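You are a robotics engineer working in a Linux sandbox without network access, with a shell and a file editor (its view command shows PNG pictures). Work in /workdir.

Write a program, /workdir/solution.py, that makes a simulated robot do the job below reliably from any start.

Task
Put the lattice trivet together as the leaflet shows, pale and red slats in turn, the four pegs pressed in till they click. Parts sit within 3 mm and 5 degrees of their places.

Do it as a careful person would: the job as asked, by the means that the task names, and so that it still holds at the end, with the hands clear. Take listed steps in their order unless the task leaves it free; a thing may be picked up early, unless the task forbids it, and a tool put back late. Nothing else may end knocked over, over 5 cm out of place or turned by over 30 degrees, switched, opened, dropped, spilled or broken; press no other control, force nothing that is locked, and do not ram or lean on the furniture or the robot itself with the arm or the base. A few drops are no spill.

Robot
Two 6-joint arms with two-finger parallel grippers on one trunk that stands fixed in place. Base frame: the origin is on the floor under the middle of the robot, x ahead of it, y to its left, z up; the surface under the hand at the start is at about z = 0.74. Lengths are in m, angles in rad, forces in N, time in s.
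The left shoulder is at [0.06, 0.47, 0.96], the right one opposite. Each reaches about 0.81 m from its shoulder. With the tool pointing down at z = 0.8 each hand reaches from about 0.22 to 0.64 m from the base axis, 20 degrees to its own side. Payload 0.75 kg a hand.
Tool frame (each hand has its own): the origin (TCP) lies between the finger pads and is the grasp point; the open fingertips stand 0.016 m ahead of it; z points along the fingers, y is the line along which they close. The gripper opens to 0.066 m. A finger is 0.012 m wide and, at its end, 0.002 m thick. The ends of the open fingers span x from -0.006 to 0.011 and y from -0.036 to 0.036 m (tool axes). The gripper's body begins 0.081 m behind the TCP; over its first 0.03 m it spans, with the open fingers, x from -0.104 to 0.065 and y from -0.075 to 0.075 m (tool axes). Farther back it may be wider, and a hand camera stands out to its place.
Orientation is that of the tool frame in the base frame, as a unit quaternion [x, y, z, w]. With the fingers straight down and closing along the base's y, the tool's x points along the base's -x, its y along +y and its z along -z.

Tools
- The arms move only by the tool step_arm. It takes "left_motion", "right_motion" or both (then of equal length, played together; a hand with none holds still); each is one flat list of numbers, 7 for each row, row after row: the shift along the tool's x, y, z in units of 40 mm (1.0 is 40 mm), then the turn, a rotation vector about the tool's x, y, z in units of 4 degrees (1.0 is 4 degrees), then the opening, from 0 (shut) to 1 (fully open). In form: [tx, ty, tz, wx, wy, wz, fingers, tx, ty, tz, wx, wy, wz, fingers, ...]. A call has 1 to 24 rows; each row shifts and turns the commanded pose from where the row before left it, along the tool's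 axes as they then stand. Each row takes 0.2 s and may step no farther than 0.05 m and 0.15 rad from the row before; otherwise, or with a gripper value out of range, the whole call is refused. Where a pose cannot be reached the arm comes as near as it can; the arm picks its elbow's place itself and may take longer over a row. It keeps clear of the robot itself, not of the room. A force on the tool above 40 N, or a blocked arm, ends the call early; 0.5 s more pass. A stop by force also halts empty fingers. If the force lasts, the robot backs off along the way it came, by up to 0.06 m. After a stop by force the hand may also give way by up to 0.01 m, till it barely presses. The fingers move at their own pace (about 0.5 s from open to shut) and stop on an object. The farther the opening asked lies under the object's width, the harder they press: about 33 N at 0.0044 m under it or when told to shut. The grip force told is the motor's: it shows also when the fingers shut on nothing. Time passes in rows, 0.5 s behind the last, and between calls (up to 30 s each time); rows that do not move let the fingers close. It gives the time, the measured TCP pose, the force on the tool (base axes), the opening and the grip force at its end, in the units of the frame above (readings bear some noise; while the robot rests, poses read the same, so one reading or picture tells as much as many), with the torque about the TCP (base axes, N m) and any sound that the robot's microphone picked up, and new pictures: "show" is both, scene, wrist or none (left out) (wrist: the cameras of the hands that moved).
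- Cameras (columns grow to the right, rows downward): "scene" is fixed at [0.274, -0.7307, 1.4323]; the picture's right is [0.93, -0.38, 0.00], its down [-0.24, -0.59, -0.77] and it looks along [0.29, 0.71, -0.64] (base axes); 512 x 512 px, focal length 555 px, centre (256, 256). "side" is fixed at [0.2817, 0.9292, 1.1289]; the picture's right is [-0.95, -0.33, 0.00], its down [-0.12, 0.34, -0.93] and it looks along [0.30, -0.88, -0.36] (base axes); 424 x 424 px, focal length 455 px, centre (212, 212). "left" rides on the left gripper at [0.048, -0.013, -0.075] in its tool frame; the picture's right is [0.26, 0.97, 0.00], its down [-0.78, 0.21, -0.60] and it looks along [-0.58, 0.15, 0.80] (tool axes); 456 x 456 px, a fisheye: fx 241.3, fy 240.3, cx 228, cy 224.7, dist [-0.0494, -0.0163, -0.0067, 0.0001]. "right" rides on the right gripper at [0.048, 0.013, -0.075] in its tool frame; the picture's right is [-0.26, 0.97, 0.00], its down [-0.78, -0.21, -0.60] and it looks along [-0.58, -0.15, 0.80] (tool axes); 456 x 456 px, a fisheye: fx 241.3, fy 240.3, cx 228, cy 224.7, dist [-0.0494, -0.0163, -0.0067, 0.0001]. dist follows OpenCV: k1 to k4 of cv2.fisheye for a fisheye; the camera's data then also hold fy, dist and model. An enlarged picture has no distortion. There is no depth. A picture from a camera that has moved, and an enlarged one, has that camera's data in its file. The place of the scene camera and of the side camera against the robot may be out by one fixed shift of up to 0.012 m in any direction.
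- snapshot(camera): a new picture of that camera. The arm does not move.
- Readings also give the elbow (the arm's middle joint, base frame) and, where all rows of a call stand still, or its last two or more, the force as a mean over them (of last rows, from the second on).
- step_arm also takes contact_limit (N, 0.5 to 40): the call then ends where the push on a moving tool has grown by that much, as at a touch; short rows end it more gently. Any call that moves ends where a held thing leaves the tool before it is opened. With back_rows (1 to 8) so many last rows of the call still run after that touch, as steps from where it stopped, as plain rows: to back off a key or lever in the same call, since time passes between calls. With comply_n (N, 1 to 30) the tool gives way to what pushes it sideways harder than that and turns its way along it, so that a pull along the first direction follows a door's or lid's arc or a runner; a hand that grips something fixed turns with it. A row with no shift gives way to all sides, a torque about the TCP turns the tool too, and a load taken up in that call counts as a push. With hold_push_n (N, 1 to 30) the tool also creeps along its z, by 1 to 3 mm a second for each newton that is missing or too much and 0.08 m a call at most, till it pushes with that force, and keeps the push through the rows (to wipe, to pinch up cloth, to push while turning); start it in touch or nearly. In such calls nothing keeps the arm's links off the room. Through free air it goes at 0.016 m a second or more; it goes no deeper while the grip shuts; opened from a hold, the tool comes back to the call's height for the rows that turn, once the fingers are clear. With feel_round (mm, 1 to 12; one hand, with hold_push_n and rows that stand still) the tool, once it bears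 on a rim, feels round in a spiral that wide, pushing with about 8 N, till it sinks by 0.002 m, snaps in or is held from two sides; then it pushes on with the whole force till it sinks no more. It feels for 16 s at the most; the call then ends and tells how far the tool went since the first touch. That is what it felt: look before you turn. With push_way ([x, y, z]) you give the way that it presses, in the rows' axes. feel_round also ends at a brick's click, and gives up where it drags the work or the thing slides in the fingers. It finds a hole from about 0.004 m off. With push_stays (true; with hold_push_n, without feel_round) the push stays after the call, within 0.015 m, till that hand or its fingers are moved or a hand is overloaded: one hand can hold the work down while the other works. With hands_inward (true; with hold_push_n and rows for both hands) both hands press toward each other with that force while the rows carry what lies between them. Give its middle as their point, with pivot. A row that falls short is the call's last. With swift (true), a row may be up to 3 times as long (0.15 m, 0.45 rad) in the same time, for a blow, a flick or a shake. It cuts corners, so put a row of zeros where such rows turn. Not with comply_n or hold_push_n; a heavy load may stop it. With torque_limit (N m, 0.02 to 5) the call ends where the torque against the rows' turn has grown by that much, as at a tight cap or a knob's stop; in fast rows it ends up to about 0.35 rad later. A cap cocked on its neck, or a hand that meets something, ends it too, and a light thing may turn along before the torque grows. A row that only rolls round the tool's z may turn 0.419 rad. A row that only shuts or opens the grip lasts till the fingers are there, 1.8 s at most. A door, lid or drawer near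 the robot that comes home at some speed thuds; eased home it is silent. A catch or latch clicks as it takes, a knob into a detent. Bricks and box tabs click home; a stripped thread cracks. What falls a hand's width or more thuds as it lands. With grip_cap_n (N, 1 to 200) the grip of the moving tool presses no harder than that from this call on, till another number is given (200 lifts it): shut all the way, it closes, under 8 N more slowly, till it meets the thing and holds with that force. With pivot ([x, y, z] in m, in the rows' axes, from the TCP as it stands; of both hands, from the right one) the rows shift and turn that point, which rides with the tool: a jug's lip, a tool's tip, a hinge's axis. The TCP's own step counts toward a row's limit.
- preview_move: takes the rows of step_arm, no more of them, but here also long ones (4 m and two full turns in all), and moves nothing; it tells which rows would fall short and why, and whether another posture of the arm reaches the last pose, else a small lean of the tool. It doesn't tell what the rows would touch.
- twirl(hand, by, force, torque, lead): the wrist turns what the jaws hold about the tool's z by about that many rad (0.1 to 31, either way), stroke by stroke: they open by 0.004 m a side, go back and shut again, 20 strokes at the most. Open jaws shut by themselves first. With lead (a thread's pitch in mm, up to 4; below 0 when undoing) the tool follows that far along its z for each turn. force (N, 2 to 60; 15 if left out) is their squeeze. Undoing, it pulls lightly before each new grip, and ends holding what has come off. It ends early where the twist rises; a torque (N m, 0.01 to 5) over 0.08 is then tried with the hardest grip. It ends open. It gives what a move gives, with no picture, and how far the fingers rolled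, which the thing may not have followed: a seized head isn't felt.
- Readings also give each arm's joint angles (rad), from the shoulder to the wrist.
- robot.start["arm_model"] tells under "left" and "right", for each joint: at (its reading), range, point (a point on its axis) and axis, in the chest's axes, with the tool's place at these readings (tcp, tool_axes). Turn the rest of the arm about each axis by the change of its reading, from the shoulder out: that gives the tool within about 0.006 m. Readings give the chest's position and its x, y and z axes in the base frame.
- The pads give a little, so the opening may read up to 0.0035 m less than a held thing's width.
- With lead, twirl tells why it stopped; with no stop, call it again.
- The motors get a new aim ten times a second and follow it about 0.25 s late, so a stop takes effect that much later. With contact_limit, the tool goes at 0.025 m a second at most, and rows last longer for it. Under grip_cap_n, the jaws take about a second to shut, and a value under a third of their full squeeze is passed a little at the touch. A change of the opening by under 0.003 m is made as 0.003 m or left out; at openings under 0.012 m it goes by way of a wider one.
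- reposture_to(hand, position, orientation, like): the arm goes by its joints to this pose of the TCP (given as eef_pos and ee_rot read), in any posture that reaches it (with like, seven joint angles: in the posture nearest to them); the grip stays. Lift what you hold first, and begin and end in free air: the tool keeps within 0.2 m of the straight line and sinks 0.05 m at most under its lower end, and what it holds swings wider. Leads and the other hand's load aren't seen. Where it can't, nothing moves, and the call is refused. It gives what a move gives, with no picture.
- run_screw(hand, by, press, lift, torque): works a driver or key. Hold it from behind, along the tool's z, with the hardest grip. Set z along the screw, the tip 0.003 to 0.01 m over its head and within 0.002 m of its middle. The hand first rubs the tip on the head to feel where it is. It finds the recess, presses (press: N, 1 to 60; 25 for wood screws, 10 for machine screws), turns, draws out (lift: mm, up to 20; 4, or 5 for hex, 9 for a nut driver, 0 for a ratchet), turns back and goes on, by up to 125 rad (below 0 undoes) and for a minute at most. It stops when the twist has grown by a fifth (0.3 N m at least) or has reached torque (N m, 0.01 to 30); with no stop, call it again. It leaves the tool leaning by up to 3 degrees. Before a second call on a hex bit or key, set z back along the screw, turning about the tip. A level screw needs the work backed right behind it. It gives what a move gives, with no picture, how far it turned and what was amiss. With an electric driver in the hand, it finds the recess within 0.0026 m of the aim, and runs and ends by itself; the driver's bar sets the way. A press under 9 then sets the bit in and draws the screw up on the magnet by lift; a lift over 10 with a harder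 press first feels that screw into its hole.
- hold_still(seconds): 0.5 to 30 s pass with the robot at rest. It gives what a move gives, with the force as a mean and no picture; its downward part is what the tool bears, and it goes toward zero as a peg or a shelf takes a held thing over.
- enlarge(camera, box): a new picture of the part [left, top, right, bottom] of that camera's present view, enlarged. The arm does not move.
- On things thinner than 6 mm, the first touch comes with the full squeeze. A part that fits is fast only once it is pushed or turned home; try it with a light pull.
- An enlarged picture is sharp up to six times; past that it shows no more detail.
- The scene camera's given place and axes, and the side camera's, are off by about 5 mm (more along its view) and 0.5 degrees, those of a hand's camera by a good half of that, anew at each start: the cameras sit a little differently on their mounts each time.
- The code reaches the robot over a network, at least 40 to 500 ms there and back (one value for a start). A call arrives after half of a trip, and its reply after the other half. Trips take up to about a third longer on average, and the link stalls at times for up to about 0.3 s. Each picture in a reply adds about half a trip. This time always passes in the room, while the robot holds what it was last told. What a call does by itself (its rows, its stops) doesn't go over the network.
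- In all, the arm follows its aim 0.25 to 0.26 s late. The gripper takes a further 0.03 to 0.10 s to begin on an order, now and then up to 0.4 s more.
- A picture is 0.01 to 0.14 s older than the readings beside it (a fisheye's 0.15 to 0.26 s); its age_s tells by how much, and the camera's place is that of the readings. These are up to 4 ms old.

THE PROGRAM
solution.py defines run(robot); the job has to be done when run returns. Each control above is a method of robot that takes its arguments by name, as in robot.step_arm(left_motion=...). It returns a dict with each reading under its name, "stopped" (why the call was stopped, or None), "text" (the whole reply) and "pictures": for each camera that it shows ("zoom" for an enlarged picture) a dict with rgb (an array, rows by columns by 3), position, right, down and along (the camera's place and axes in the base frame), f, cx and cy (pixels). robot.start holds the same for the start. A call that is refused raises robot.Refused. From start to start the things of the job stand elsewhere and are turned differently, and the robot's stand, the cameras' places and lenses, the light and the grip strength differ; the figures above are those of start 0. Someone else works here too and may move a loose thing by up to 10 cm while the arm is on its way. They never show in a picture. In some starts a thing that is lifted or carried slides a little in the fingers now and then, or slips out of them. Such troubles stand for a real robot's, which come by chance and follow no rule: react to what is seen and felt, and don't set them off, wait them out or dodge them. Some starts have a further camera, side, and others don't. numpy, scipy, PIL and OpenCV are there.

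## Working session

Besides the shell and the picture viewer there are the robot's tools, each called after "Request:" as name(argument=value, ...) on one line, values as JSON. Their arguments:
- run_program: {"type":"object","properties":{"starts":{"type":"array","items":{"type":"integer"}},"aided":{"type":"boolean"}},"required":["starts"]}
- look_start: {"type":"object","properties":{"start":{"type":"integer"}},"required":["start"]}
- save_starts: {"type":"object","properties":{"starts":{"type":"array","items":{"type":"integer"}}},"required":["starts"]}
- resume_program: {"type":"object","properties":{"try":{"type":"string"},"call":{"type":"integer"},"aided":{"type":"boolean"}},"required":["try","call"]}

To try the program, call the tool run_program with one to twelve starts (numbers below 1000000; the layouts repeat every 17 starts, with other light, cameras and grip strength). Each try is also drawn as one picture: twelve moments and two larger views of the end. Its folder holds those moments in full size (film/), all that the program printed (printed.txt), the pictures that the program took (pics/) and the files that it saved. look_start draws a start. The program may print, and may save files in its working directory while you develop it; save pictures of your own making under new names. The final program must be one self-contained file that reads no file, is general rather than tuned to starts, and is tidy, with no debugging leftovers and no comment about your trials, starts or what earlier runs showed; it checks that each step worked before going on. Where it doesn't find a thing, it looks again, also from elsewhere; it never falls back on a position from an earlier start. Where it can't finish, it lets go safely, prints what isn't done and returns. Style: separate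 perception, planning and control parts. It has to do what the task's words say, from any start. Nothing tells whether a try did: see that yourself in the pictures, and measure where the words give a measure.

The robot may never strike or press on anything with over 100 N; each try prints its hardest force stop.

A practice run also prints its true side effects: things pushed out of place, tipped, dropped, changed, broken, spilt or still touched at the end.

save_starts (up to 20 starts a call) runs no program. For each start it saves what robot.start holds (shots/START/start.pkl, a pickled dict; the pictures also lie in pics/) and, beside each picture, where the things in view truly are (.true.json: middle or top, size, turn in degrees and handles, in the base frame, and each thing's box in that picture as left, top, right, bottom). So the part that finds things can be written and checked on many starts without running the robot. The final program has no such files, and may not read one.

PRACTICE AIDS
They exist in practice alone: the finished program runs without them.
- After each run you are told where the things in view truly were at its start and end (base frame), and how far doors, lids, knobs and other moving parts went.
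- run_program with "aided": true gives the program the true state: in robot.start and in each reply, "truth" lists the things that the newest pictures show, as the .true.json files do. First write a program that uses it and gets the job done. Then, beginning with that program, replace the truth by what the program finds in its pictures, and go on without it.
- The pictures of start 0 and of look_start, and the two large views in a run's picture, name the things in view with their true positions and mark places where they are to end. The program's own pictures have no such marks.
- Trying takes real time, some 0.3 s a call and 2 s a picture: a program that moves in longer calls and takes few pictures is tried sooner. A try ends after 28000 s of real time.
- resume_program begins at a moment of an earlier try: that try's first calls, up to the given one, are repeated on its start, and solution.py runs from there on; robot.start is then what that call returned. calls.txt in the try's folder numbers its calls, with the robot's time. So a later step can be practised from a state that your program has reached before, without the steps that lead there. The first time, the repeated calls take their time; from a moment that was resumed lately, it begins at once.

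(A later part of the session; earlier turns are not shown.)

```bash
cd /workdir; cat src/p0_head.py src/p1_model.py
```

```text
"""Puts the lattice trivet together with two arms and their hand cameras.

The file has five parts: models (geometry, shapes, kinematics), perception,
planning, control, and the job that ties them together.
"""
import collections
import contextlib
import functools
import itertools

import cv2
import numpy as np
from scipy.optimize import least_squares
from scipy.spatial.transform import Rotation

MM = 0.001
DEG = np.pi / 180
X, Y, Z = np.eye(3)


class Trouble(Exception):
    """A step did not work out."""


# =============================================================================
# Models: geometry
# =============================================================================

def turn(vector):
    """Rotation matrices of rotation vectors."""
    vector = np.array(vector, float)
    return Rotation.from_rotvec(vector.reshape(-1, 3)).as_matrix().reshape(vector.shape + (3,))


def rotvec(rotation):
    """Rotation vectors of rotation matrices or poses."""
    matrix = np.array(rotation[..., :3, :3])
    return Rotation.from_matrix(matrix.reshape(-1, 3, 3)).as_rotvec().reshape(matrix.shape[:-1])


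def pose(rotation=np.eye(3), position=(0, 0, 0)):
    """Homogeneous matrices from rotations and positions."""
    rotation, position = np.asarray(rotation), np.asarray(position)
    out = np.zeros(np.broadcast_shapes(rotation.shape[:-2], position.shape[:-1]) + (4, 4))
    out[..., :3, :3], out[..., :3, 3], out[..., 3, 3] = rotation, position, 1
    return out


def shift(vector):
    return pose(position=vector)


def spin(axis, angle):
    return pose(turn(np.multiply.outer(angle, axis)))


def nudge(twist):
    """The pose of a six-vector: a rotation vector, then a shift."""
    return pose(turn(twist[..., :3]), twist[..., 3:])


def twist_of(step):
    return np.concatenate([rotvec(step), step[..., :3, 3]], -1)


def flat_pose(x, y, z, yaw):
    return pose(turn(np.multiply.outer(yaw, Z)), np.stack(np.broadcast_arrays(x, y, z), -1))


def yaw_of(where):
    return np.arctan2(where[..., 1, 0], where[..., 0, 0])


def inverse(where):
    back = np.swapaxes(where[..., :3, :3], -1, -2)
    return pose(back, -(back @ where[..., :3, 3:])[..., 0])


def apply(where, points):
    return points @ np.swapaxes(where[..., :3, :3], -1, -2) + where[..., None, :3, 3]


def between(start, end, share):
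    """Poses on the straight way from one pose to another."""
    share = np.asarray(share)[..., None]
    rotation = start[:3, :3] @ turn(share * rotvec(inverse(start) @ end))
    return pose(rotation, start[:3, 3] + share * (end[:3, 3] - start[:3, 3]))


def norm(vectors):
    return np.linalg.norm(vectors, axis=-1)


def unit(vectors):
    return vectors / np.maximum(norm(vectors), 1e-12)[..., None]


def wrap(angle, period=2 * np.pi):
    return (angle + period / 2) % period - period / 2


def combinations(*values):
    """Every combination of the given values, as one array for each of them."""
    return [grid.ravel() for grid in np.meshgrid(*values, indexing="ij")]


def box_points(box, spacing):
    """Points spread over the faces of a box, given by two opposite corners."""
    low, high = np.asarray(box, float)
    axes = [np.linspace(a, b, int(np.ceil((b - a) / spacing)) + 1) for a, b in zip(low, high)]
    points = np.stack(combinations(*axes), 1)
    return points[((points == low) | (points == high)).any(1)]


def box_distance(points, box):
    """Distance of points from a box, negative inside."""
    excess = np.maximum(box[0] - points, points - box[1])
    return norm(np.maximum(excess, 0)) + np.minimum(excess.max(-1), 0)


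def first_hit(eye, points, boxes):
    """Where the rays from eye through points first meet boxes; 1 is at the point."""
    ray = points - eye
    ray = np.where(np.abs(ray) < 1e-9, 1e-9, ray)[:, None]
    a, b = (boxes[:, 0] - eye) / ray, (boxes[:, 1] - eye) / ray
    near, far = np.minimum(a, b).max(-1), np.maximum(a, b).min(-1)
    return np.where((near < far) & (near > 0), near, np.inf).min(1)


# =============================================================================
# Models: the parts of the trivet
# =============================================================================

TABLE = 0.74
BOARD_THICKNESS = 0.010
FRAME_HEIGHT = 0.025
POCKET_DEPTH = 0.020
RUNNER_ROWS = np.array([-45, 0, 45]) * MM
SLAT_ROWS = np.array([-86, -43, 0, 43, 86]) * MM
HOLE_X, HOLE_Y = 0.130, 0.068
HOLE_RIM = 0.0057
NOTCH_WIDTH = 0.013
CHAMFER = 0.0015


def line_edge(start, end, face, other_face, convex=True):
    """Samples of an edge: point, tangent, its faces' normals, convexity, length."""
    start, end = np.asarray(start, float), np.asarray(end, float)
    length = norm(end - start)
    count = max(3, int(length / 0.005))
    points = start + np.outer((np.arange(count) + 0.8) / (count + 0.6), end - start)
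    rest = np.r_[unit(end - start), face, other_face, convex, length / count]
    return np.c_[points, np.tile(rest, (count, 1))]


def round_edge(centre, radius, face, outward=1, count=16):
    """Samples of a cylinder's rim, or with outward 0 of a hole's."""
    spokes = turn(np.outer(np.arange(count) * 2 * np.pi / count, Z)) @ X
    return np.c_[centre + radius * spokes, np.cross(Z, spokes), np.tile(face, (count, 1)),
                 outward * spokes, np.ones(count), np.full(count, radius * 2 * np.pi / count)]


def prism_edges(outline, axis, depth, pocket=False):
    """Edges of a prism that reaches from its anticlockwise outline against axis."""
    ahead = np.roll(outline, -1, 0)
    normals = unit(np.cross(ahead - outline, axis)) * (-1 if pocket else 1)
    drop, edges = -depth * axis, []
    for i, (a, b) in enumerate(zip(outline, ahead)):
        if norm(b - a) > 2 * CHAMFER:
            edges.append(line_edge(a, b, axis, normals[i]))
            edges.append(line_edge(a + drop, b + drop, axis if pocket else -axis, normals[i], not pocket))
        edges.append(line_edge(a, a + drop, normals[i - 1], normals[i], normals[i - 1] @ (b - a) < 0))
    return edges


def rectangle(half_x, half_y, z):
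    return np.array([[-half_x, -half_y, z], [half_x, -half_y, z], [half_x, half_y, z], [-half_x, half_y, z]])


class Shape:
    """A part's solid as boxes and its edges as samples, z up as in the finished trivet."""

    def __init__(self, name, material, boxes, edges=(np.zeros((0, 14)),)):
        self.name, self.material = name, material
        self.boxes = np.sort(np.array(boxes, float), axis=1)
        self.bounds = np.array([self.boxes[:, 0].min(0), self.boxes[:, 1].max(0)])
        self.size = self.bounds[1] - self.bounds[0]
        self.edges = np.vstack(edges)
        self.symmetries = spin(Z, np.array([0, np.pi]))

    def points(self):
        return np.vstack([box_points(box, 0.013) for box in self.boxes])

    def edges_from(self, eye):
        """The edge samples for an eye at this place in the shape's frame."""
        return self.edges

    def covers(self, eye, points):
        """Whether the rays from eye through points meet the shape's material."""
        return np.isfinite(first_hit(eye, points, self.boxes))


class NotchedBar(Shape):
    """A runner (notches up, way 1) or a slat (notches down, way -1)."""

    def __init__(self, name, material, length, height, rows, depth, way):
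        half, top, side, c = length / 2, height / 2, 0.006, CHAMFER
        ends = np.r_[half, np.add.outer(rows[::-1], [NOTCH_WIDTH / 2, -NOTCH_WIDTH / 2]).ravel(), -half]
        profile = [(-half, -top), (half, -top)]
        boxes = [[[-half, -side, -top * way], [half, side, (top - depth) * way]]]
        for a, b in ends.reshape(-1, 2):
            profile += [(a, top - depth)] * bool(a < half)
            profile += [(a, top - c), (a - c, top), (b + c, top), (b, top - c)]
            profile += [(b, top - depth)] * bool(b > -half)
            boxes.append([[a, -side, -top * way], [b, side, top * way]])
        outline = np.array([(x, -side * way, z * way) for x, z in profile])
        super().__init__(name, material, boxes, prism_edges(outline, -Y * way, 2 * side))
        self.teeth, self.tooth_width = ends.reshape(-1, 2).mean(1), ends[2] - ends[3]
        self.way, self.notch_floor = way, top - depth


class EndBar(Shape):
    def __init__(self):
        edges = prism_edges(rectangle(0.085, 0.014, 0.006), Z, 0.012)
        for x, way in itertools.product((-HOLE_Y, HOLE_Y), (-1, 1)):
            edges.append(round_edge([x, 0, 0.006 * way], HOLE_RIM, Z * way, 0))
        super().__init__("end bar", "dark", [[[-0.085, -0.014, -0.006], [0.085, 0.014, 0.006]]], edges)
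        self.symmetries = np.vstack([self.symmetries, self.symmetries @ spin(X, np.pi)])
        self.teeth = np.linspace(-0.072, 0.072, 7)


class Peg(Shape):
    """A peg with its origin in the middle of its head and its shaft along -z; both ends are rounded."""

    HEAD, SHAFT, ROUNDING = 0.011, 0.026, 0.002

    def __init__(self):
        self.cylinders = [(0.009, -self.HEAD / 2, self.HEAD / 2), (0.004, -self.HEAD / 2 - self.SHAFT, -self.HEAD / 2)]
        boxes = [[[-r, -r, low], [r, r, high]] for r, low, high in self.cylinders]
        super().__init__("peg", "brass", boxes, [round_edge(-self.HEAD / 2 * Z, 0.009, -Z, count=32)])
        self.boxes = self.boxes * [0.7, 0.7, 1]
        self.points = np.vstack([round_edge(z * Z, r, Z)[:, :3] for r, low, high in self.cylinders for z in (low, high)])
        self.symmetries = spin(Z, np.arange(24) * 15 * DEG)

    def edges_from(self, eye):
        edges, towards = [self.edges], unit(eye * [1, 1, 0])
        for (radius, low, high), end in zip(self.cylinders, (1, -1)):
            for side in np.outer((-radius, radius), np.cross(Z, towards)):
                ends = side + np.outer(np.linspace(low + 1.2 * MM, high - 1.2 * MM, 3 - end), Z)
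                edges += [line_edge(a, b, towards, -towards) for a, b in zip(ends, ends[1:])]
            rim = round_edge(((high if end > 0 else low) - end * self.ROUNDING) * Z, radius - self.ROUNDING, Z,
                             count=24 + 8 * end)
            sights = unit(eye - rim[:, :3])
            normals = unit(np.cross(rim[:, 3:6], sights))
            normals *= np.sign(normals @ (end * Z) + (normals * rim[:, 9:12]).sum(1))[:, None]
            outline = (normals @ (end * Z) > -0.1) & ((normals * rim[:, 9:12]).sum(1) > -0.1)
            edges.append(np.c_[rim[:, :3] + self.ROUNDING * normals, rim[:, 3:6], sights, -sights, rim[:, 12:]][outline])
        return np.vstack(edges)

    def covers(self, eye, points):
        ray, hit = points - eye, np.zeros(len(points), bool)
        nearest = -(ray[:, :2] @ eye[:2]) / np.maximum((ray[:, :2] ** 2).sum(1), 1e-12)
        for radius, low, high in self.cylinders:
            ends = (np.array([[low], [high]]) - eye[2]) / np.where(ray[:, 2] == 0, 1e-9, ray[:, 2])
            share = np.clip(nearest, ends.min(0), ends.max(0))
            hit |= norm(eye[:2] + share[:, None] * ray[:, :2]) < radius
        return hit


def tip_of(peg):
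    """Where the tip of a peg at this pose is."""
    return peg[:3, 3] - (Peg.HEAD / 2 + Peg.SHAFT) * peg[:3, 2]


class Frame(Shape):
    """The frame with its origin in the middle of its top; its material is the grey floor."""

    OUTER, INNER, SLOT_END, SLOT_HALF = (0.145, 0.085), (0.115, 0.075), 0.1367, 0.0066

    def __init__(self):
        (ox, oy), (ix, iy), end, low = self.OUTER, self.INNER, self.SLOT_END, -FRAME_HEIGHT
        steps = np.r_[-iy, np.add.outer(RUNNER_ROWS, [-self.SLOT_HALF, self.SLOT_HALF]).ravel(), iy]
        side = [(end if i % 2 else ix, y, 0) for i in range(7) for y in steps[i:i + 2]]
        pocket = np.vstack([side, np.multiply(side, [-1, -1, 0])])
        edges = prism_edges(rectangle(ox, oy, 0), Z, FRAME_HEIGHT) + prism_edges(pocket, Z, POCKET_DEPTH, True)
        edges = [edge[edge[:, 2] > low + MM] for edge in edges]
        boxes = [[[-ox, -oy, low], [ox, oy, -POCKET_DEPTH]]]
        for way in (-1, 1):
            boxes += [[[-ox, way * iy, low], [ox, way * oy, 0]], [[way * end, -oy, low], [way * ox, oy, 0]]]
            boxes += [[[way * ix, a, low], [way * ox, b, 0]] for a, b in steps.reshape(-1, 2)]
            edges += [round_edge([way * HOLE_X, y, 0], 0.0044, Z, 0) for y in (-HOLE_Y, HOLE_Y)]
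        super().__init__("frame", "grey", boxes, edges)

    def covers(self, eye, points):
        floor = first_hit(eye, points, self.boxes[:1])
        return floor < first_hit(eye, points, self.boxes[1:] + np.array([[-1e-5], [1e-5]]))


FRAME = Frame()
RUNNER = NotchedBar("runner", "dark", 0.272, 0.020, SLAT_ROWS, 0.010, 1)
PALE_SLAT = NotchedBar("pale slat", "pale", 0.146, 0.026, RUNNER_ROWS, 0.007, -1)
RED_SLAT = NotchedBar("red slat", "red", 0.146, 0.026, RUNNER_ROWS, 0.007, -1)
END_BAR = EndBar()
PEG = Peg()
PEG_LYING = 79 * DEG

# The leaflet's steps in order: a shape and its place in the frame's frame.
STEPS = (
    [(RUNNER, flat_pose(0, y, -0.010, 0)) for y in RUNNER_ROWS]
    + [(PALE_SLAT, flat_pose(x, 0, -0.004, np.pi / 2)) for x in SLAT_ROWS[::2]]
    + [(RED_SLAT, flat_pose(x, 0, -0.004, np.pi / 2)) for x in SLAT_ROWS[1::2]]
    + [(END_BAR, flat_pose(x, 0, 0.006, np.pi / 2)) for x in (-HOLE_X, HOLE_X)]
    + [(PEG, flat_pose(x, y, 0.0175, 0)) for x in (-HOLE_X, HOLE_X) for y in (-HOLE_Y, HOLE_Y)]
)
GROUPS = [[0, 1, 2], [3, 4, 5], [6, 7], [8, 9], [10, 11, 12, 13]]
BAR_OF = {10: 8, 11: 8, 12: 9, 13: 9}
KINDS = (RUNNER, RED_SLAT, END_BAR, PALE_SLAT, PEG)


@functools.lru_cache(None)
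def assembly(steps):
    """The frame with the parts of these steps in their places, as one shape."""
    members = [(FRAME, pose())] + [STEPS[step] for step in steps]
    edges = [np.c_[apply(place, shape.edges[:, :3]),
                   (shape.edges[:, 3:12].reshape(-1, 3) @ place[:3, :3].T).reshape(-1, 9), shape.edges[:, 12:]]
             for shape, place in members]
    return Shape("trivet", "grey", np.vstack([apply(place, shape.boxes) for shape, place in members]), edges)


class Thing:
    """A shape at a pose, and how well the pictures bear that out."""

    evidence = match = seen = 0.0
    inspected = False

    def __init__(self, shape, where, score=1.0):
        self.shape, self.pose, self.score = shape, where, score

    @property
    def position(self):
        return self.pose[:3, 3]

    @property
    def points(self):
        return apply(self.pose, self.shape.points)

    @property
    def extent(self):
        """Opposite corners of the level box around it."""
        corners = apply(self.pose, np.stack(combinations(*self.shape.bounds.T), 1))
        return np.array([corners.min(0), corners.max(0)])


def distance_from(thing, spot):
    return box_distance(apply(inverse(thing.pose), spot[None]), thing.shape.bounds)[0]


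def block(name, x, y, z, holes=()):
    """A plain box with its origin in the middle of its foot, and holes along its top."""
    edges = prism_edges(rectangle(x / 2, y / 2, z), Z, z) + [round_edge([at, 0, z], 0.0046, Z, 0) for at in holes]
    return Shape(name, "wood", [[[-x / 2, -y / 2, 0], [x / 2, y / 2, z]]], edges)


def ground(points, things):
    """The height of what lies under points: the table, or one of these level things."""
    heights = np.full(points.shape[:-1], TABLE)
    for thing in things:
        near = ((points[..., :2] > thing.extent[0, :2]) & (points[..., :2] < thing.extent[1, :2])).all(-1)
        local = apply(inverse(thing.pose), points[near])[:, None, :2]
        low, high = np.moveaxis(thing.shape.boxes, 1, 0)
        over = ((local > low[:, :2]) & (local < high[:, :2])).all(-1)
        heights[near] = np.maximum(heights[near], (over * (thing.position[2] + high[:, 2])).max(1))
    return heights


TRUNK = Thing(block("robot's trunk", 0.06, 1.1, 0.093), shift([0.148, 0, TABLE]))


class Scene:
    """What is known of the table; the fitted parts are kept by step, in the frame's frame."""

    def __init__(self):
        self.table = self.frame = None
        self.loose, self.fitted = [], {}
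        self.fixtures = [Thing(block("unexplored", 0.3, 0.7, 0.28), shift([0.84, 0, TABLE]))]

    def parts(self):
        return self.loose + [self.placed(step) for step in self.fitted]

    def placed(self, step):
        """A fitted part in the base frame."""
        return Thing(STEPS[step][0], self.frame.pose @ self.fitted[step].pose)

    @property
    def trivet(self):
        """The frame and the fitted parts, as one thing."""
        return Thing(assembly(tuple(sorted(self.fitted))), self.frame.pose)

    def hole_for(self, step):
        """The middle of the upper rim of the end bar's hole that a peg's step goes through."""
        holes = apply(self.fitted[BAR_OF[step]].pose, np.outer([-HOLE_Y, HOLE_Y], X))
        hole = min(holes, key=lambda hole: norm(hole - STEPS[step][1][:3, 3]))
        return apply(self.frame.pose, np.array([[*hole[:2], END_BAR.size[2]]]))[0]

    def peg_in(self, bar):
        """A peg that is in the end bar of this step, or None."""
        return next((self.placed(step) for step in self.fitted if BAR_OF.get(step) == bar), None)

    def missing(self, shape):
        """How many parts of a shape are neither fitted nor known to lie somewhere."""
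        return sum(wanted is shape for wanted, _ in STEPS) - sum(part.shape is shape for part in self.parts())

    def things(self, without=None, fitted=True):
        things = [TRUNK] + self.fixtures + [self.frame] * bool(self.frame) + (self.parts() if fitted else self.loose)
        return [thing for thing in things if thing is not without]


# =============================================================================
# Models: the arms
# =============================================================================

UPPER_ARM = np.array([0.05955, 0, 0.3])
FOREARM = 0.3
HAND = 0.1997
JOINT_LOW = np.array([-1.6, -1.6, 0.15, -2.2, 0.12, -2.85])
JOINT_HIGH = np.array([1.6, 1.18, 2.9, 2.2, 2.1, 2.85])
FULL_OPENING = 0.066
FINGERTIP = np.array([0.0025, 0, 0.016])
FINGERTIP_HALF_WIDTH = 0.005

# Cross sections of a finger: z, least and greatest x, inner and outer y from its pad.
FINGER = np.array([[16, -2.4, 7.4, 0, 2.6], [-20, -16, 14, 3, 18.5], [-32, -22, 16, 4.5, 22],
                   [-40, -26, 25, 5, 24], [-48, -28, 27, 5.5, 25], [-75, -21, 20, 6.5, 25]]) * MM


def finger_corners(gap, heights):
    """Corners of both fingers' cross sections, by finger, height and corner."""
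    z, low, high, inner, outer = [np.interp(-heights, -FINGER[:, 0], column) for column in FINGER.T]
    corners = np.array([[x, gap / 2 + y, z] for x in (low, high) for y in (inner, outer)]).transpose(2, 0, 1)
    return np.array([corners, corners * [1, -1, 1]])


class Hand(Shape):
    """The gripper at a gap, in the tool frame, with the room that its points should keep."""

    BODY = np.array([[[-22, -75, -100], [22, 75, -70]], [[-35, -30, -200], [35, 30, -90]],
                     [[38, -24, -86], [61, 24, -66]], [[-108, -23, -136], [-66, 23, -95]]]) * MM

    def __init__(self, gap):
        corners = finger_corners(gap, np.array([16, 12, 8, 3, -3, -11, -20, -32, -42, -55, -70]) * MM)
        slices = np.concatenate([corners[:, :-1], corners[:, 1:]], 2).reshape(-1, 8, 3)
        super().__init__("hand", "dark", np.vstack([np.stack([slices.min(1), slices.max(1)], 1), self.BODY]))
        middles = (corners[:, :, :2] + corners[:, :, 2:]) / 2
        self.points = np.vstack([corners.reshape(-1, 3), middles.reshape(-1, 3)]
                                + [box_points(box, 0.03) for box in self.BODY])
        self.margins = 0.04 * norm(self.points * [1, 0.5, 1] - FINGERTIP)


FOREARM_BULK = Shape("forearm", "dark", [[[-0.035, -0.035, -0.03], [0.035, 0.035, FOREARM + 0.03]]])


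class Fingertips(Shape):
    """The outlines of both fingertips at a gap, about the place of the camera that sees them."""

    RIDGES = np.array([[[7.4, 2.6, 16], [12.4, 14.1, -10]], [[7.4, -0.3, 16], [-2.3, -0.3, 16]],
                       [[-2.3, -0.3, 16], [-11.5, 2.1, -10]]]) * MM

    def __init__(self, gap, camera):
        ridges = [(ridge + Y * gap / 2) * [1, way, 1] - camera for way in (1, -1) for ridge in self.RIDGES]
        edges = [line_edge(*np.linspace(a, b, 3)[i:i + 2], X, -X) for a, b in ridges for i in (0, 1)]
        super().__init__("fingertips", "dark", [[[0, 0, -1], [MM, MM, -0.9]]], edges)
        self.corners = [np.vstack(ridges[:3]), np.vstack(ridges[3:])]

    def covers(self, eye, points):
        def flat(places):
            return np.float32((places - eye)[:, :2] / (places - eye)[:, 2:])
        hulls = [cv2.convexHull(flat(corners)) for corners in self.corners]
        return np.array([any(cv2.pointPolygonTest(hull, spot.tolist(), False) > 0 for hull in hulls)
                         for spot in flat(points)])


class Kinematics:
    """Joint readings and tool poses of one arm, with corrections of its joints, base and hand."""

    def __init__(self, side, corrections=np.zeros(18)):
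        self.sign = -1 if side == "left" else 1
        self.shoulder = np.array([0.06, -0.47 * self.sign, 0.96])
        self.offsets = corrections[:6]
        self.base = shift(self.shoulder) @ nudge(corrections[6:12])
        self.hand = shift(HAND * Z) @ nudge(corrections[12:])

    def links(self, joints):
        """Poses of the elbow, the wrist and the tool."""
        q = np.moveaxis(joints + self.offsets, -1, 0)
        elbow = self.base @ spin(Z, self.sign * q[0]) @ spin(Y, q[1]) @ shift(UPPER_ARM)
        wrist = elbow @ spin(Y, q[2]) @ shift(FOREARM * Z)
        return elbow, wrist, wrist @ spin(Z, self.sign * q[3]) @ spin(Y, q[4]) @ spin(Z, self.sign * q[5]) @ self.hand

    def tool(self, joints):
        return self.links(joints)[2]

    def joints(self, tool):
        wrist = inverse(self.base) @ tool @ inverse(self.hand)
        x, y, z = np.moveaxis(wrist[..., :3, 3], -1, 0)
        upper, skew = norm(UPPER_ARM), np.arctan2(UPPER_ARM[0], UPPER_ARM[2])
        bend = np.arccos(np.clip((x * x + y * y + z * z - upper ** 2 - FOREARM ** 2) / (2 * upper * FOREARM), -1, 1))
        waist = np.arctan2(y, x)
        shoulder = (np.arctan2(np.hypot(x, y), z) - skew
                    - np.arctan2(FOREARM * np.sin(bend), upper + FOREARM * np.cos(bend)))
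        rest = inverse(spin(Z, waist) @ spin(Y, shoulder + bend + skew)) @ wrist
        return np.stack([self.sign * waist, shoulder, bend + skew,
                         self.sign * np.arctan2(rest[..., 1, 2], rest[..., 0, 2]),
                         np.arccos(np.clip(rest[..., 2, 2], -1, 1)),
                         self.sign * np.arctan2(rest[..., 2, 1], -rest[..., 2, 0])], -1) - self.offsets

    def stretch(self, tool):
        """Distance from the shoulder to the wrist."""
        return norm((tool @ inverse(self.hand))[..., :3, 3] - self.base[:3, 3])

    def reaches(self, tool, limit):
        """Whether tool poses lie within this stretch and the joints' ranges."""
        near = self.stretch(tool) < limit
        joints = self.joints(tool[near])
        near[near] = ((joints > JOINT_LOW) & (joints < JOINT_HIGH)).all(-1)
        return near

    def shoulder_load(self, joints):
        """Torque of the arm's weight at the shoulder."""
        elbow, wrist, tool = [norm(link[..., :2, 3] - self.shoulder[:2]) for link in self.links(joints)]
        return 8.8 * elbow + 7.0 * wrist + 3.8 * tool
```

```bash
cd /workdir; cat src/p6_skills.py
```

```text
# =============================================================================
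# Control: moving about and looking
# =============================================================================

class Observer:
    """Moves both arms about freely, and keeps the scene up to date with their cameras."""

    def __init__(self, robot):
        self.link, self.scene = Link(robot), Scene()
        self.arms = [Arm(self.link, side) for side in ("left", "right")]
        self.random = np.random.default_rng(0)
        self.sightings, self.stay = [], 0

    def other(self, arm):
        return self.arms[arm is self.arms[0]]

    def nearest_first(self, spot):
        return sorted(self.arms, key=lambda arm: (bool(arm.load), norm(arm.kinematics.shoulder - spot)))

    def travel(self, arm, joints):
        things = self.scene.things() + self.other(arm).bulk
        arm.reset_trim()
        if not arm.follow(plan_route(arm, joints, things), pace=0.03 if arm.load else 0.045):
            raise Trouble(f"the {arm.side} arm was stopped on its way: {self.link.reply['stopped']}")

    def rest(self, arm):
        if np.abs(arm.joints - rest_posture(arm)).max() > 0.1:
            self.travel(arm, rest_posture(arm))

    def hover(self, arm, tool):
        """Takes the tool to a pose in free air, with the other arm out of the way."""
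        self.rest(self.other(arm))
        self.travel(arm, arm.kinematics.joints(tool))
        arm.reposture(arm.command)

    def view(self, arm, points, distance, side=Z):
        """A picture of the points in a list, which is empty where the arm can't take one."""
        joints = plan_view(arm, points, self.scene.things(), distance, side)
        if joints is None:
            return []
        self.hover(arm, arm.kinematics.tool(joints))
        return [arm.picture(calibrated=arm.table_colour is not None)]

    def two_views(self, points, distance, slant=0.55):
        """Pictures of the points from either side of the nearest free arm."""
        arm = self.nearest_first(points.mean(0))[0]
        home = np.angle(as_complex(arm.kinematics.shoulder - points.mean(0)))
        bearings = home + np.array([-1, 1]) * self.random.uniform(0.7, 1.3)
        return [picture for bearing in bearings for picture in self.view(arm, points, distance, view_side(bearing, slant))]

    def watch(self, helper, lookouts, points):
        """Enlarged pictures of points from each of an arm's postures, beginning with the nearest."""
        pictures = []
        for joints in sorted(lookouts, key=lambda joints: norm(joints - helper.joints)):
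            if np.abs(joints - helper.joints).max() > 0.05:
                self.travel(helper, joints)
            pictures.append(helper.close_up(points))
        return pictures

    def looks_for_frame(self):
        """Pictures of where the frame was, and then of all over the table, each taken when it is asked for."""
        spots = [[x, y, TABLE] for y in (0, 0.2, -0.2, 0.4, -0.4) for x in (0.5, 0.36)]
        for spot in np.array(([self.scene.frame.position] * 2 if self.scene.frame else []) + spots):
            side = view_side(self.random.uniform(0, 2 * np.pi), 0.2)
            yield from self.view(self.nearest_first(spot)[0], square(spot, 0.17), 0.3, side)

    def locate_frame(self, pictures=()):
        """Finds the frame in one of these pictures, or else in new ones."""
        scene = self.scene
        for picture in itertools.chain(pictures, self.looks_for_frame()):
            frame = find_frame(picture, yaw_of(scene.frame.pose) if scene.frame else 0, scene.fitted)
            note('locate', frame and (frame.position * 1000, yaw_of(frame.pose) / DEG, frame.match), picture=picture, things=[frame] if frame else [])
            if frame:
                scene.frame = Thing(FRAME, frame.pose)
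                return
        raise Trouble("the frame is not in sight")

    def calibrate(self, views):
        """Looks at the empty frame from many sides, till both arms' kinematics agree about it."""
        scene = self.scene
        for _ in range(4):
            pictures = {arm: [] for arm in self.arms}
            for arm, distance in itertools.product(self.arms, np.resize([0.25, 0.17, 0.2, 0.28], views)):
                side = view_side(2.4 * len(self.sightings) + self.random.uniform(-0.3, 0.3), 0.5)
                for picture in self.view(arm, apply(scene.frame.pose, FRAME.edges[::12, :3]), distance, side):
                    pictures[arm].append(picture)
                    frame = find_frame(picture, yaw_of(scene.frame.pose), ())
                    if frame:
                        scene.frame.pose = frame.pose
                        self.sightings.append(Sighting(picture, frame, self.stay))
            for arm in self.arms:
                if arm.table_colour is None and len(pictures[arm]) > 2:
                    arm.mount = locate_camera(arm, pictures[arm])
            if self.sightings:
                scene.frame.pose, trust = calibrate(self.arms, self.sightings)
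                self.stay = self.sightings[-1].stay
                note('calibrated', (trust * 10).astype(int), [s.stay for s in self.sightings], scene.frame.position * 1000, yaw_of(scene.frame.pose) / DEG)
                if min(trust @ [seen.arm is arm for seen in self.sightings] for arm in self.arms) > 3.3:
                    for arm in self.arms:
                        if arm.table_colour is None:
                            arm.table_colour = table_colour(pictures[arm], scene.frame)
                    return
            self.locate_frame()
        raise Trouble("the hand cameras do not agree about the frame")

    def overview(self, spread):
        """Pictures of the whole table; spread varies where they are taken from."""
        pictures = []
        for arm in self.arms:
            for x, y in ((0.30, 0.14), (0.46, 0.14), (0.66, 0.16), (0.70, 0.40), (0.56, 0.32), (0.42, 0.42)):
                spot = np.array([x, -arm.kinematics.sign * y, TABLE]) + spread * self.random.uniform(-0.04, 0.04, 3) * [1, 1, 0]
                side = view_side(self.random.uniform(0, 2 * np.pi), 0.3 * spread)
                pictures += self.view(arm, square(spot, 0.12), 0.28 - 0.04 * spread, side)
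        return pictures

    def survey(self, shapes=KINDS):
        """Looks over the table for the missing parts of these shapes; for all parts where the boards are new or moved."""
        scene = self.scene
        pictures = self.overview(0 if scene.table is None else 1)
        note('survey', pictures=pictures)
        if scene.table is None:
            scene.table, scene.fixtures = find_fixtures(pictures)
        elif follow_boards(pictures, scene):
            note('boards moved', [thing.position * 1000 for thing in scene.fixtures[:3]])
            scene.loose, shapes = [], KINDS
        self.locate_frame(best_views(pictures, scene.frame.points, 2))
        found, hunches = find_parts(pictures, scene, shapes)
        scene.loose += found
        note('found', [(f.shape.name[:3], *(f.position * 1000).astype(int).tolist(), int(np.arccos(f.pose[2, 2]) / DEG), round(float(merit(f)), 2)) for f in scene.loose])
        for shape in shapes:
            for hunch in [hunch for hunch in hunches if hunch.shape is shape][:scene.missing(shape) + 1]:
                if scene.missing(shape) and credit(hunch, scene) > 0.15 and distinct([hunch], scene.parts()):
                    self.search(hunch.position, 0.045, shape)

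    def search(self, spot, radius, shape):
        """Looks at a place from two sides, and finds the loose parts of a shape there anew; gives the pictures."""
        scene, spot = self.scene, np.r_[spot[:2], TABLE + 0.02]
        reach = radius + shape.size[0] / 2
        pictures = self.two_views(square(spot, 0.7 * reach), min(0.11 + 0.8 * reach, 0.28))
        scene.loose = [part for part in scene.loose
                       if part.shape is not shape or norm((part.position - spot)[:2]) > 0.6 * radius]
        found = find_parts(pictures, scene, [shape], norm(map_points(spot[2]) - spot) < reach + 0.015)[0]
        for picture in pictures:
            note('search', spot * 1000, radius, [(f.shape.name, (f.position * 1000).round(), int(np.arccos(f.pose[2, 2]) / DEG), round(float(f.score), 2), round(float(f.match), 2)) for f in found], picture=picture, things=found)
        for part in found:
            part.inspected = radius < 0.07
        scene.loose += found
        return pictures

    def check_load(self, arm):
        """Measures how the part sits in the fingers; gives the picture."""
        picture = arm.picture()
        seen = fit_held([picture], arm.held)
        note('load', seen.match, seen.seen, twist_of(inverse(arm.tool) @ seen.pose @ inverse(arm.load.pose)) * 1000, arm.gap, picture=picture, things=[seen])
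        if seen.shape is PEG:
            close_up = arm.close_up(seen.points)
            seen = fit_held_closely(close_up, [arm.held, seen])
            note('closely', seen.match, seen.seen, twist_of(inverse(arm.tool) @ seen.pose @ inverse(arm.load.pose)) * 1000, picture=close_up, things=[seen])
        if seen.match > 0.4:
            arm.load.pose = inverse(arm.tool) @ seen.pose
        return picture

    def sight_load(self, arm, lookouts):
        """Measures the frame's place, and the held bar against it, with both hands' cameras."""
        scene, bar = self.scene, arm.held
        region = np.vstack([bar.points, square(np.r_[bar.position[:2], TABLE + 0.01], 0.06)])
        pictures = [arm.picture()] + self.watch(self.other(arm), lookouts, region)
        for picture in pictures:
            trivet = track_trivet(picture, scene.frame.pose, scene.fitted, arm.bulk)
            note('  trivet', picture.arm.side, trivet.match, trivet.seen, twist_of(inverse(scene.frame.pose) @ trivet.pose) * 1000)
            if trivet.match > FAIR_MATCH and picture.arm is arm:
                scene.frame.pose = trivet.pose
            elif trivet.match > FAIR_MATCH:
                picture.align(trivet, scene.frame.pose)
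        seen = fit_held(pictures, bar, arm.bulk[:2] + [scene.trivet])
        for picture in pictures:
            note('sight', seen.match, seen.seen, twist_of(inverse(arm.tool) @ seen.pose @ inverse(arm.load.pose)) * 1000, picture=picture, things=[Thing(seen.shape, inverse(picture.offset) @ seen.pose)])
        if seen.match > 0.35:
            arm.load.pose = inverse(arm.tool) @ seen.pose

    def hover_at_frame(self, arm, tool):
        """Hovers at a pose in the frame's frame, and measures from there the load and the frame's place."""
        scene = self.scene
        for first in (True, False):
            before = scene.frame.pose
            self.hover(arm, before @ tool)
            picture = self.check_load(arm) if arm.load else arm.picture()
            seen = track_trivet(picture, before, scene.fitted, [arm.held] if arm.load else [])
            note('frame', seen.match, seen.seen, twist_of(inverse(before) @ seen.pose) * 1000, picture=picture, things=[seen])
            if seen.match > FAIR_MATCH:
                scene.frame.pose = seen.pose
                break
            if first:
                self.locate_frame()
                if norm(twist_of(inverse(before) @ scene.frame.pose) * [0, 0, 0.15, 1, 1, 0]) > 0.02:
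                    raise Trouble("the frame has been moved")
        if arm.load and arm.load.shape is PEG:
            bar = min(GROUPS[3], key=lambda bar: norm(scene.placed(bar).position - arm.held.position))
            seen = track_end_bar(picture, scene.placed(bar), scene.peg_in(bar), [arm.held])
            note('endbar', bar, seen.match, seen.seen, twist_of(inverse(scene.frame.pose @ STEPS[bar][1]) @ seen.pose) * 1000)
            if seen.match > SURE_MATCH and seen.seen > 0.42:
                scene.fitted[bar].pose = inverse(scene.frame.pose) @ seen.pose

    def look_at_seat(self, step):
        """The part that lies in a step's place, in the frame's frame; None if none does in repeated looks."""
        scene, (shape, place) = self.scene, STEPS[step]
        where, others = scene.frame.pose @ place, [other for other in scene.fitted if other != step]
        around = scene.things(fitted=False) + [Thing(STEPS[other][0], scene.frame.pose @ STEPS[other][1]) for other in others]
        pictures = []
        for slant in (0.9, 0.7) if shape is PEG else (0.55, 0.7):
            for picture in self.two_views(apply(where, shape.points), 0.1 + 0.45 * shape.size[0], slant):
                trivet = track_trivet(picture, scene.frame.pose, others, [Thing(shape, where)])
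                note('align', trivet.match, trivet.seen, twist_of(inverse(scene.frame.pose) @ trivet.pose) * 1000)
                if trivet.match > FAIR_MATCH:
                    picture.align(trivet, scene.frame.pose)
                pictures.append(picture)
            seen = fit_seated(pictures, shape, where, around)
            for picture in pictures[-2:]:
                note('seat', step, seen.match, seen.seen, twist_of(inverse(where) @ seen.pose) * 1000, picture=picture, things=[seen])
            if seen.match > 0.35 and norm(seen.points - apply(where, shape.points)).max() < 0.0045:
                return Thing(shape, inverse(scene.frame.pose) @ seen.pose)
        return None


# =============================================================================
# Control: the hands' skills
# =============================================================================

HOVER = 0.045
TOUCH = 14


class Worker(Observer):
    """What the hands can do with the parts; each skill checks its outcome and updates the scene."""

    def close_on(self, arm, tool, span, things):
        """Goes in along the fingers, as far open as there is room for, and grips."""
        plays = np.array([PICK_PLAY, 0.004, 0.005, 0.007, 0.009])
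        room = [hand_clearance(tool, span + 2 * play, things, enough=0.002, floor=-np.inf) for play in plays]
        arm.opening = min((span + 2 * plays[room > room[0] - 0.0003].max()) / FULL_OPENING, 1)
        arm.line(tool @ shift(-0.030 * Z))
        arm.ease(tool @ shift(-0.018 * Z))
        arm.line(tool, SLOW, contact_limit=TOUCH)
        note('close_on', twist_of(inverse(tool) @ arm.tool) * 1000, self.link.reply['stopped'])
        if norm(arm.tool[:3, 3] - tool[:3, 3]) < 0.005:
            arm.grip(0)
            note('gap', arm.gap)
            if EMPTY_GAP < arm.gap < span + 0.005:
                return
        self.let_go(arm, span)
        raise Trouble("the fingers missed their hold")

    def let_go(self, arm, width):
        """Opens a little, draws back along the fingers, and opens fully."""
        arm.load = None
        arm.grip(width + 2 * RELEASE_PLAY + 0.002)
        arm.line(arm.tool @ shift(-0.025 * Z))
        arm.opening = 1.0
        arm.line(shift(0.015 * Z) @ arm.tool @ shift(-0.025 * Z), still=2)

    def pick(self, pick):
        arm, part = pick.arm, pick.part
        self.hover(arm, shift(0.015 * Z) @ pick.tool @ shift(-HOVER * Z))
        things = self.scene.things(without=part)
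        picture = arm.picture()
        seen = fit_resting(picture, part, things)
        note('pick', part.shape.name, seen.score, seen.match, seen.seen, twist_of(inverse(part.pose) @ seen.pose) * 1000, picture=picture, things=[seen])
        if merit(seen) < 0.22:
            raise Trouble(f"the {part.shape.name} is not where it was")
        if isinstance(part.shape, NotchedBar):
            turned = fit_resting(picture, Thing(part.shape, seen.pose @ spin(X, np.pi)), things)
            note('turned', merit(seen), merit(turned))
            if merit(turned) > merit(seen) + 0.03:
                raise Trouble(f"the {part.shape.name} lies the other way up")
        part.pose = seen.pose
        self.close_on(arm, pick.tool, pick.span, things + [part])
        self.scene.loose.remove(part)
        arm.load = pick.load
        arm.line(shift(0.05 * Z) @ arm.tool)
        self.check_load(arm)

    def set_down(self, arm):
        """Lays the load on a free spot; gives it as it should lie there."""
        tool = plan_set_down(arm, self.scene)
        self.hover(arm, shift(0.04 * Z) @ tool)
        arm.line(shift(0.012 * Z) @ tool)
        arm.line(tool, SLOW, contact_limit=8)
        self.scene.loose.append(arm.held)
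        self.let_go(arm, arm.gap)
        return self.scene.loose[-1]

    def hand_over(self, giver, steps):
        """Passes the load to the other hand, and gives that hand's arm."""
        taker, shape = self.other(giver), giver.load.shape
        onward = fitting_costs(self.arms, self.scene, steps)
        cost, give, take, width = plan_handover(giver, taker, giver.load, giver.gap, self.scene, onward)
        note('handover', cost, width)
        if give is None:
            raise Trouble(f"no way to hand the {shape.name} over")
        self.hover(giver, give)
        self.check_load(giver)
        self.travel(taker, taker.kinematics.joints(giver.held.pose @ take @ shift(-0.06 * Z)))
        taker.reposture(taker.command)
        picture, hand = taker.picture(), Thing(hand_for(giver.gap), giver.tool)
        seen = fit_edges([picture], giver.held, 12, (0.02,) * 3 + (0.003,) * 3, [hand])
        note('offer', seen.score, seen.match, seen.seen, twist_of(inverse(giver.held.pose) @ seen.pose) * 1000, picture=picture, things=[seen])
        self.close_on(taker, (seen if seen.match > 0.4 else giver.held).pose @ take, width, [hand])
        taker.load = Thing(shape, inverse(take))
        self.let_go(giver, giver.gap)
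        self.rest(giver)
        self.check_load(taker)
        return taker

    def proudness(self, arm, place):
        """How far the higher end of the held bar stands over a place in the frame."""
        misfit = apply(inverse(self.scene.frame.pose), arm.held.points) - apply(place, arm.load.shape.points)
        note('down', misfit[:, 2].min() * 1000, misfit[:, 2].max() * 1000, misfit.mean(0) * 1000)
        return misfit[:, 2].max()

    def work_down(self, arm, entry):
        """Lowers the held bar as far as it goes, shaking it where it hangs."""
        arm.ease(entry.above(7))
        arm.settle(entry.above(0))
        height = lowest = entry.height(arm.tool)
        stalls = 0
        while height > 2.5 and stalls < (4 if height > 5 else 2):
            tools = entry.shake(height, 1 + 1.5 * stalls) if stalls else entry.descent(height)
            arm.follow(arm.kinematics.joints(tools), SLOW, push=5 * bool(stalls))
            height = entry.height(arm.tool)
            note('stage', stalls, height, twist_of(inverse(entry.basis) @ arm.tool @ inverse(entry.grasp)) * 1000, arm.force)
            stalls, lowest = (0, height) if height < lowest - 2.5 else (stalls + 1, lowest)

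    def enter_bar(self, arm, step, place):
        """Works the held runner or slat into a place in the frame; tells whether it got there."""
        frame = self.scene.frame
        lookouts = plan_lookouts(self.other(arm), arm, (frame.pose @ place)[:3, 3] + 0.02 * Z, self.scene.things())
        self.sight_load(arm, lookouts)
        for _ in range(2):
            self.work_down(arm, Entry(arm, frame.pose @ place))
            self.sight_load(arm, lookouts)
            if self.proudness(arm, place) < (0.010 if arm.load.shape is RUNNER else 0.005):
                return True
            arm.line(Entry(arm, frame.pose @ place).above(10), 2 * SLOW)
            self.sight_load(arm, lookouts)
        return False

    def lay_end_bar(self, arm, step, place):
        """Lays the held end bar on a place of the frame; tells whether it got there."""
        tool = self.scene.frame.pose @ place @ inverse(arm.load.pose)
        arm.line(shift(0.024 * Z) @ tool)
        for height in (0.011, 0.004):
            arm.ease(shift(height * Z) @ tool)
        arm.line(tool, SLOW)
        note('stage', 0, (arm.tool - tool)[2, 3] * 1000, (arm.tool - tool)[:3, 3] * 1000, arm.force)
        self.check_load(arm)
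        return self.proudness(arm, place) < 0.007

    def aim_peg(self, arm, lookouts, hole):
        """Brings the held peg plumb over a hole by sight; gives the peg's pose against the hole, or None."""
        peg, grasp = None, arm.load.pose
        arm.ease(plan_upright(arm.tool, arm.held.pose, hole + 0.014 * Z))
        for _ in range(4):
            arm.settle(plan_upright(arm.tool, arm.tool @ grasp, hole + 0.006 * Z))
            points = np.vstack([arm.held.points, square(hole, 0.012)])
            close_ups = [arm.close_up(points)] + self.watch(self.other(arm), lookouts, points)
            peg = find_peg_over_hole(close_ups, arm.held, hole, arm.bulk[0])
            if peg is None:
                break
            grasp = inverse(arm.tool) @ peg
            note('aim', (tip_of(peg) - hole) * 1000, peg[:2, 2] / DEG, (tip_of(peg) - tip_of(arm.held.pose)) * 1000)
            if norm((tip_of(peg) - hole)[:2]) < 0.002 and norm(peg[:2, 2]) < 3 * DEG:
                break
        return peg

    def feel_for_hole(self, arm, rest, offsets):
        """Sets the peg, which stands in the end bar, down at spots around a tool pose; tells whether it sank in."""
        heights = []
        while len(heights) <= len(offsets):
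            tool = shift(offsets[len(heights) if len(heights) < len(offsets) else np.argmin(heights)]) @ rest
            arm.ease(shift(0.011 * Z) @ tool)
            arm.line(shift(0.0065 * Z) @ tool, SLOW)
            arm.bear_down(tool, 6)
            heights.append(arm.tool[2, 3] - rest[2, 3])
            note('probe', (arm.tool - rest)[:3, 3] * 1000, (tool - rest)[:3, 3] * 1000, arm.force)
            if heights[-1] < 0.0003:
                break
            if heights[-1] < max(0.0038, max(heights) - 0.0025):
                return True
            arm.line(shift((0.011 - heights[-1]) * Z) @ arm.tool, 2 * SLOW)
        arm.ease(shift(0.011 * Z) @ rest)
        return False

    def enter_peg(self, arm, step, place):
        """Lowers the held peg through the end bar into the frame's hole; tells whether it got there."""
        hole = self.scene.hole_for(step)
        self.scene.fitted[BAR_OF[step]].inspected = False
        lookouts = plan_lookouts(self.other(arm), arm, hole + 0.004 * Z, self.scene.things())
        for _ in range(3):
            peg = self.aim_peg(arm, lookouts, hole)
            if peg is None:
                break
            upright = plan_upright(arm.tool, peg, np.zeros(3))
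            arm.settle(shift(hole + 0.003 * Z) @ upright)
            arm.line(shift(hole - 0.006 * Z) @ upright, SLOW)
            note('bar', ((arm.tool - upright)[:3, 3] - hole) * 1000, arm.force)
            if arm.tool[2, 3] - upright[2, 3] < hole[2] - 0.003:
                rest = shift(tip_of(self.scene.frame.pose @ place)) @ upright
                return self.feel_for_hole(arm, rest, plan_probes(self.scene, step))
            arm.line(shift(0.02 * Z) @ arm.tool, 2 * SLOW)
            self.check_load(arm)
        return False

    def fit(self, arm, steps):
        """Sets the load into the place of one of these steps, and gives that step."""
        scene, shape = self.scene, arm.load.shape
        enter = {PEG: self.enter_peg, END_BAR: self.lay_end_bar}.get(shape, self.enter_bar)
        for _ in range(3):
            cost, step, place = plan_fitting(arm, scene, steps)
            note('fit', shape.name, step, cost, arm.side, np.arccos(-(place @ inverse(arm.load.pose))[2, 2].clip(-1, 1)) / DEG)
            if not np.isfinite(cost):
                break
            place = inverse(scene.frame.pose) @ place
            aside = -0.04 * np.sign(place[0, 3]) * X * (shape is END_BAR)
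            self.hover_at_frame(arm, shift(HOVER * Z + aside) @ place @ inverse(arm.load.pose))
            if enter(arm, step, place):
                self.release(arm)
                scene.fitted[step] = Thing(*STEPS[step])
                return step
            arm.line(shift(0.03 * Z) @ arm.tool, 2 * SLOW)
            self.check_load(arm)
        raise Trouble(f"the {shape.name} does not go into its place")

    def release(self, arm):
        """Lets go of a fitted part; a runner, which went in tilted, is helped to drop."""
        width = arm.gap
        if arm.load.shape is RUNNER:
            arm.load = None
            arm.grip(0.016)
            arm.follow(arm.kinematics.joints(arm.tool @ shift(np.outer([4, -4, 0], Y) * MM)), SLOW)
        self.let_go(arm, width)

    def press(self, step):
        """Pushes a peg down with the shut fingertips; tells whether it clicked, and how proud they stayed."""
        arm, press = plan_press(self.arms, self.scene, step)
        self.hover_at_frame(arm, shift(0.055 * Z) @ press)
        tool, arm.opening = self.scene.frame.pose @ press, 0.0
        note('press', arm.side, np.arccos(-tool[2, 2].clip(-1, 1)) / DEG)
        arm.line(shift(0.028 * Z) @ tool, still=3)
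        arm.ease(shift(0.017 * Z) @ tool)
        arm.line(tool, SLOW, contact_limit=6)
        note('touch', (arm.tool - tool)[:3, 3] * 1000, arm.force)
        clicked = self.link.heard("snap")
        for force in range(6, 42, 3):
            done = arm.bear_down(tool, force)
            note('push', force, twist_of(inverse(tool) @ arm.tool)[:3] * 1000, (arm.tool - tool)[:3, 3] * 1000, arm.force)
            clicked, proud = clicked or self.link.heard("snap"), arm.tool[2, 3] - tool[2, 3]
            if clicked or not done or arm.force[2] > 33 or proud < -0.005:
                break
        if clicked:
            arm.bear_down(tool, min(force, 20))
        self.lift_off(arm, tool)
        return clicked, proud

    def slide(self, arm, tools):
        """Presses on a loose part with the shut fingertips at the first of these poses, and takes it through the others."""
        self.hover(arm, shift(0.045 * Z) @ tools[0])
        arm.opening = 0.0
        arm.line(shift(0.02 * Z) @ tools[0], still=3)
        arm.ease(shift(0.005 * Z) @ tools[0])
        for _ in range(2):
            arm.bear_down(tools[0], 6)
            note('slide', (arm.tool - tools[0])[:3, 3] * 1000, arm.force)
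        arm.follow(arm.kinematics.joints(shift((arm.tool - tools[0])[2, 3] * Z) @ tools[1:]), SLOW, push=6)
        note('slid', (arm.tool - tools[-1])[:3, 3] * 1000, arm.force)
        self.lift_off(arm, tools[-1])

    def lift_off(self, arm, tool):
        """Raises the shut fingertips from a pose, and opens them."""
        arm.reset_trim()
        arm.line(shift(0.03 * Z) @ tool)
        arm.opening = 1.0
        arm.line(shift(0.055 * Z) @ tool, still=2)

    def drag(self, arm, tools):
        """Grips the frame's wall at the first of these poses and pulls it through the others."""
        scene, before = self.scene, self.scene.frame.pose
        self.hover_at_frame(arm, inverse(before) @ shift(0.015 * Z) @ tools[0] @ shift(-HOVER * Z))
        tools = scene.frame.pose @ inverse(before) @ tools
        self.close_on(arm, tools[0], 0.010, scene.things(without=scene.frame))
        grasp = inverse(scene.frame.pose) @ arm.tool
        arm.follow(arm.kinematics.joints(tools[1:]), pace=0.012)
        note('drag', twist_of(inverse(tools[-1]) @ arm.tool) * 1000, arm.force, self.link.reply['stopped'])
        scene.frame.pose = arm.tool @ inverse(grasp)
        self.stay += 1
        self.let_go(arm, 0.016)
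        self.locate_frame()
```

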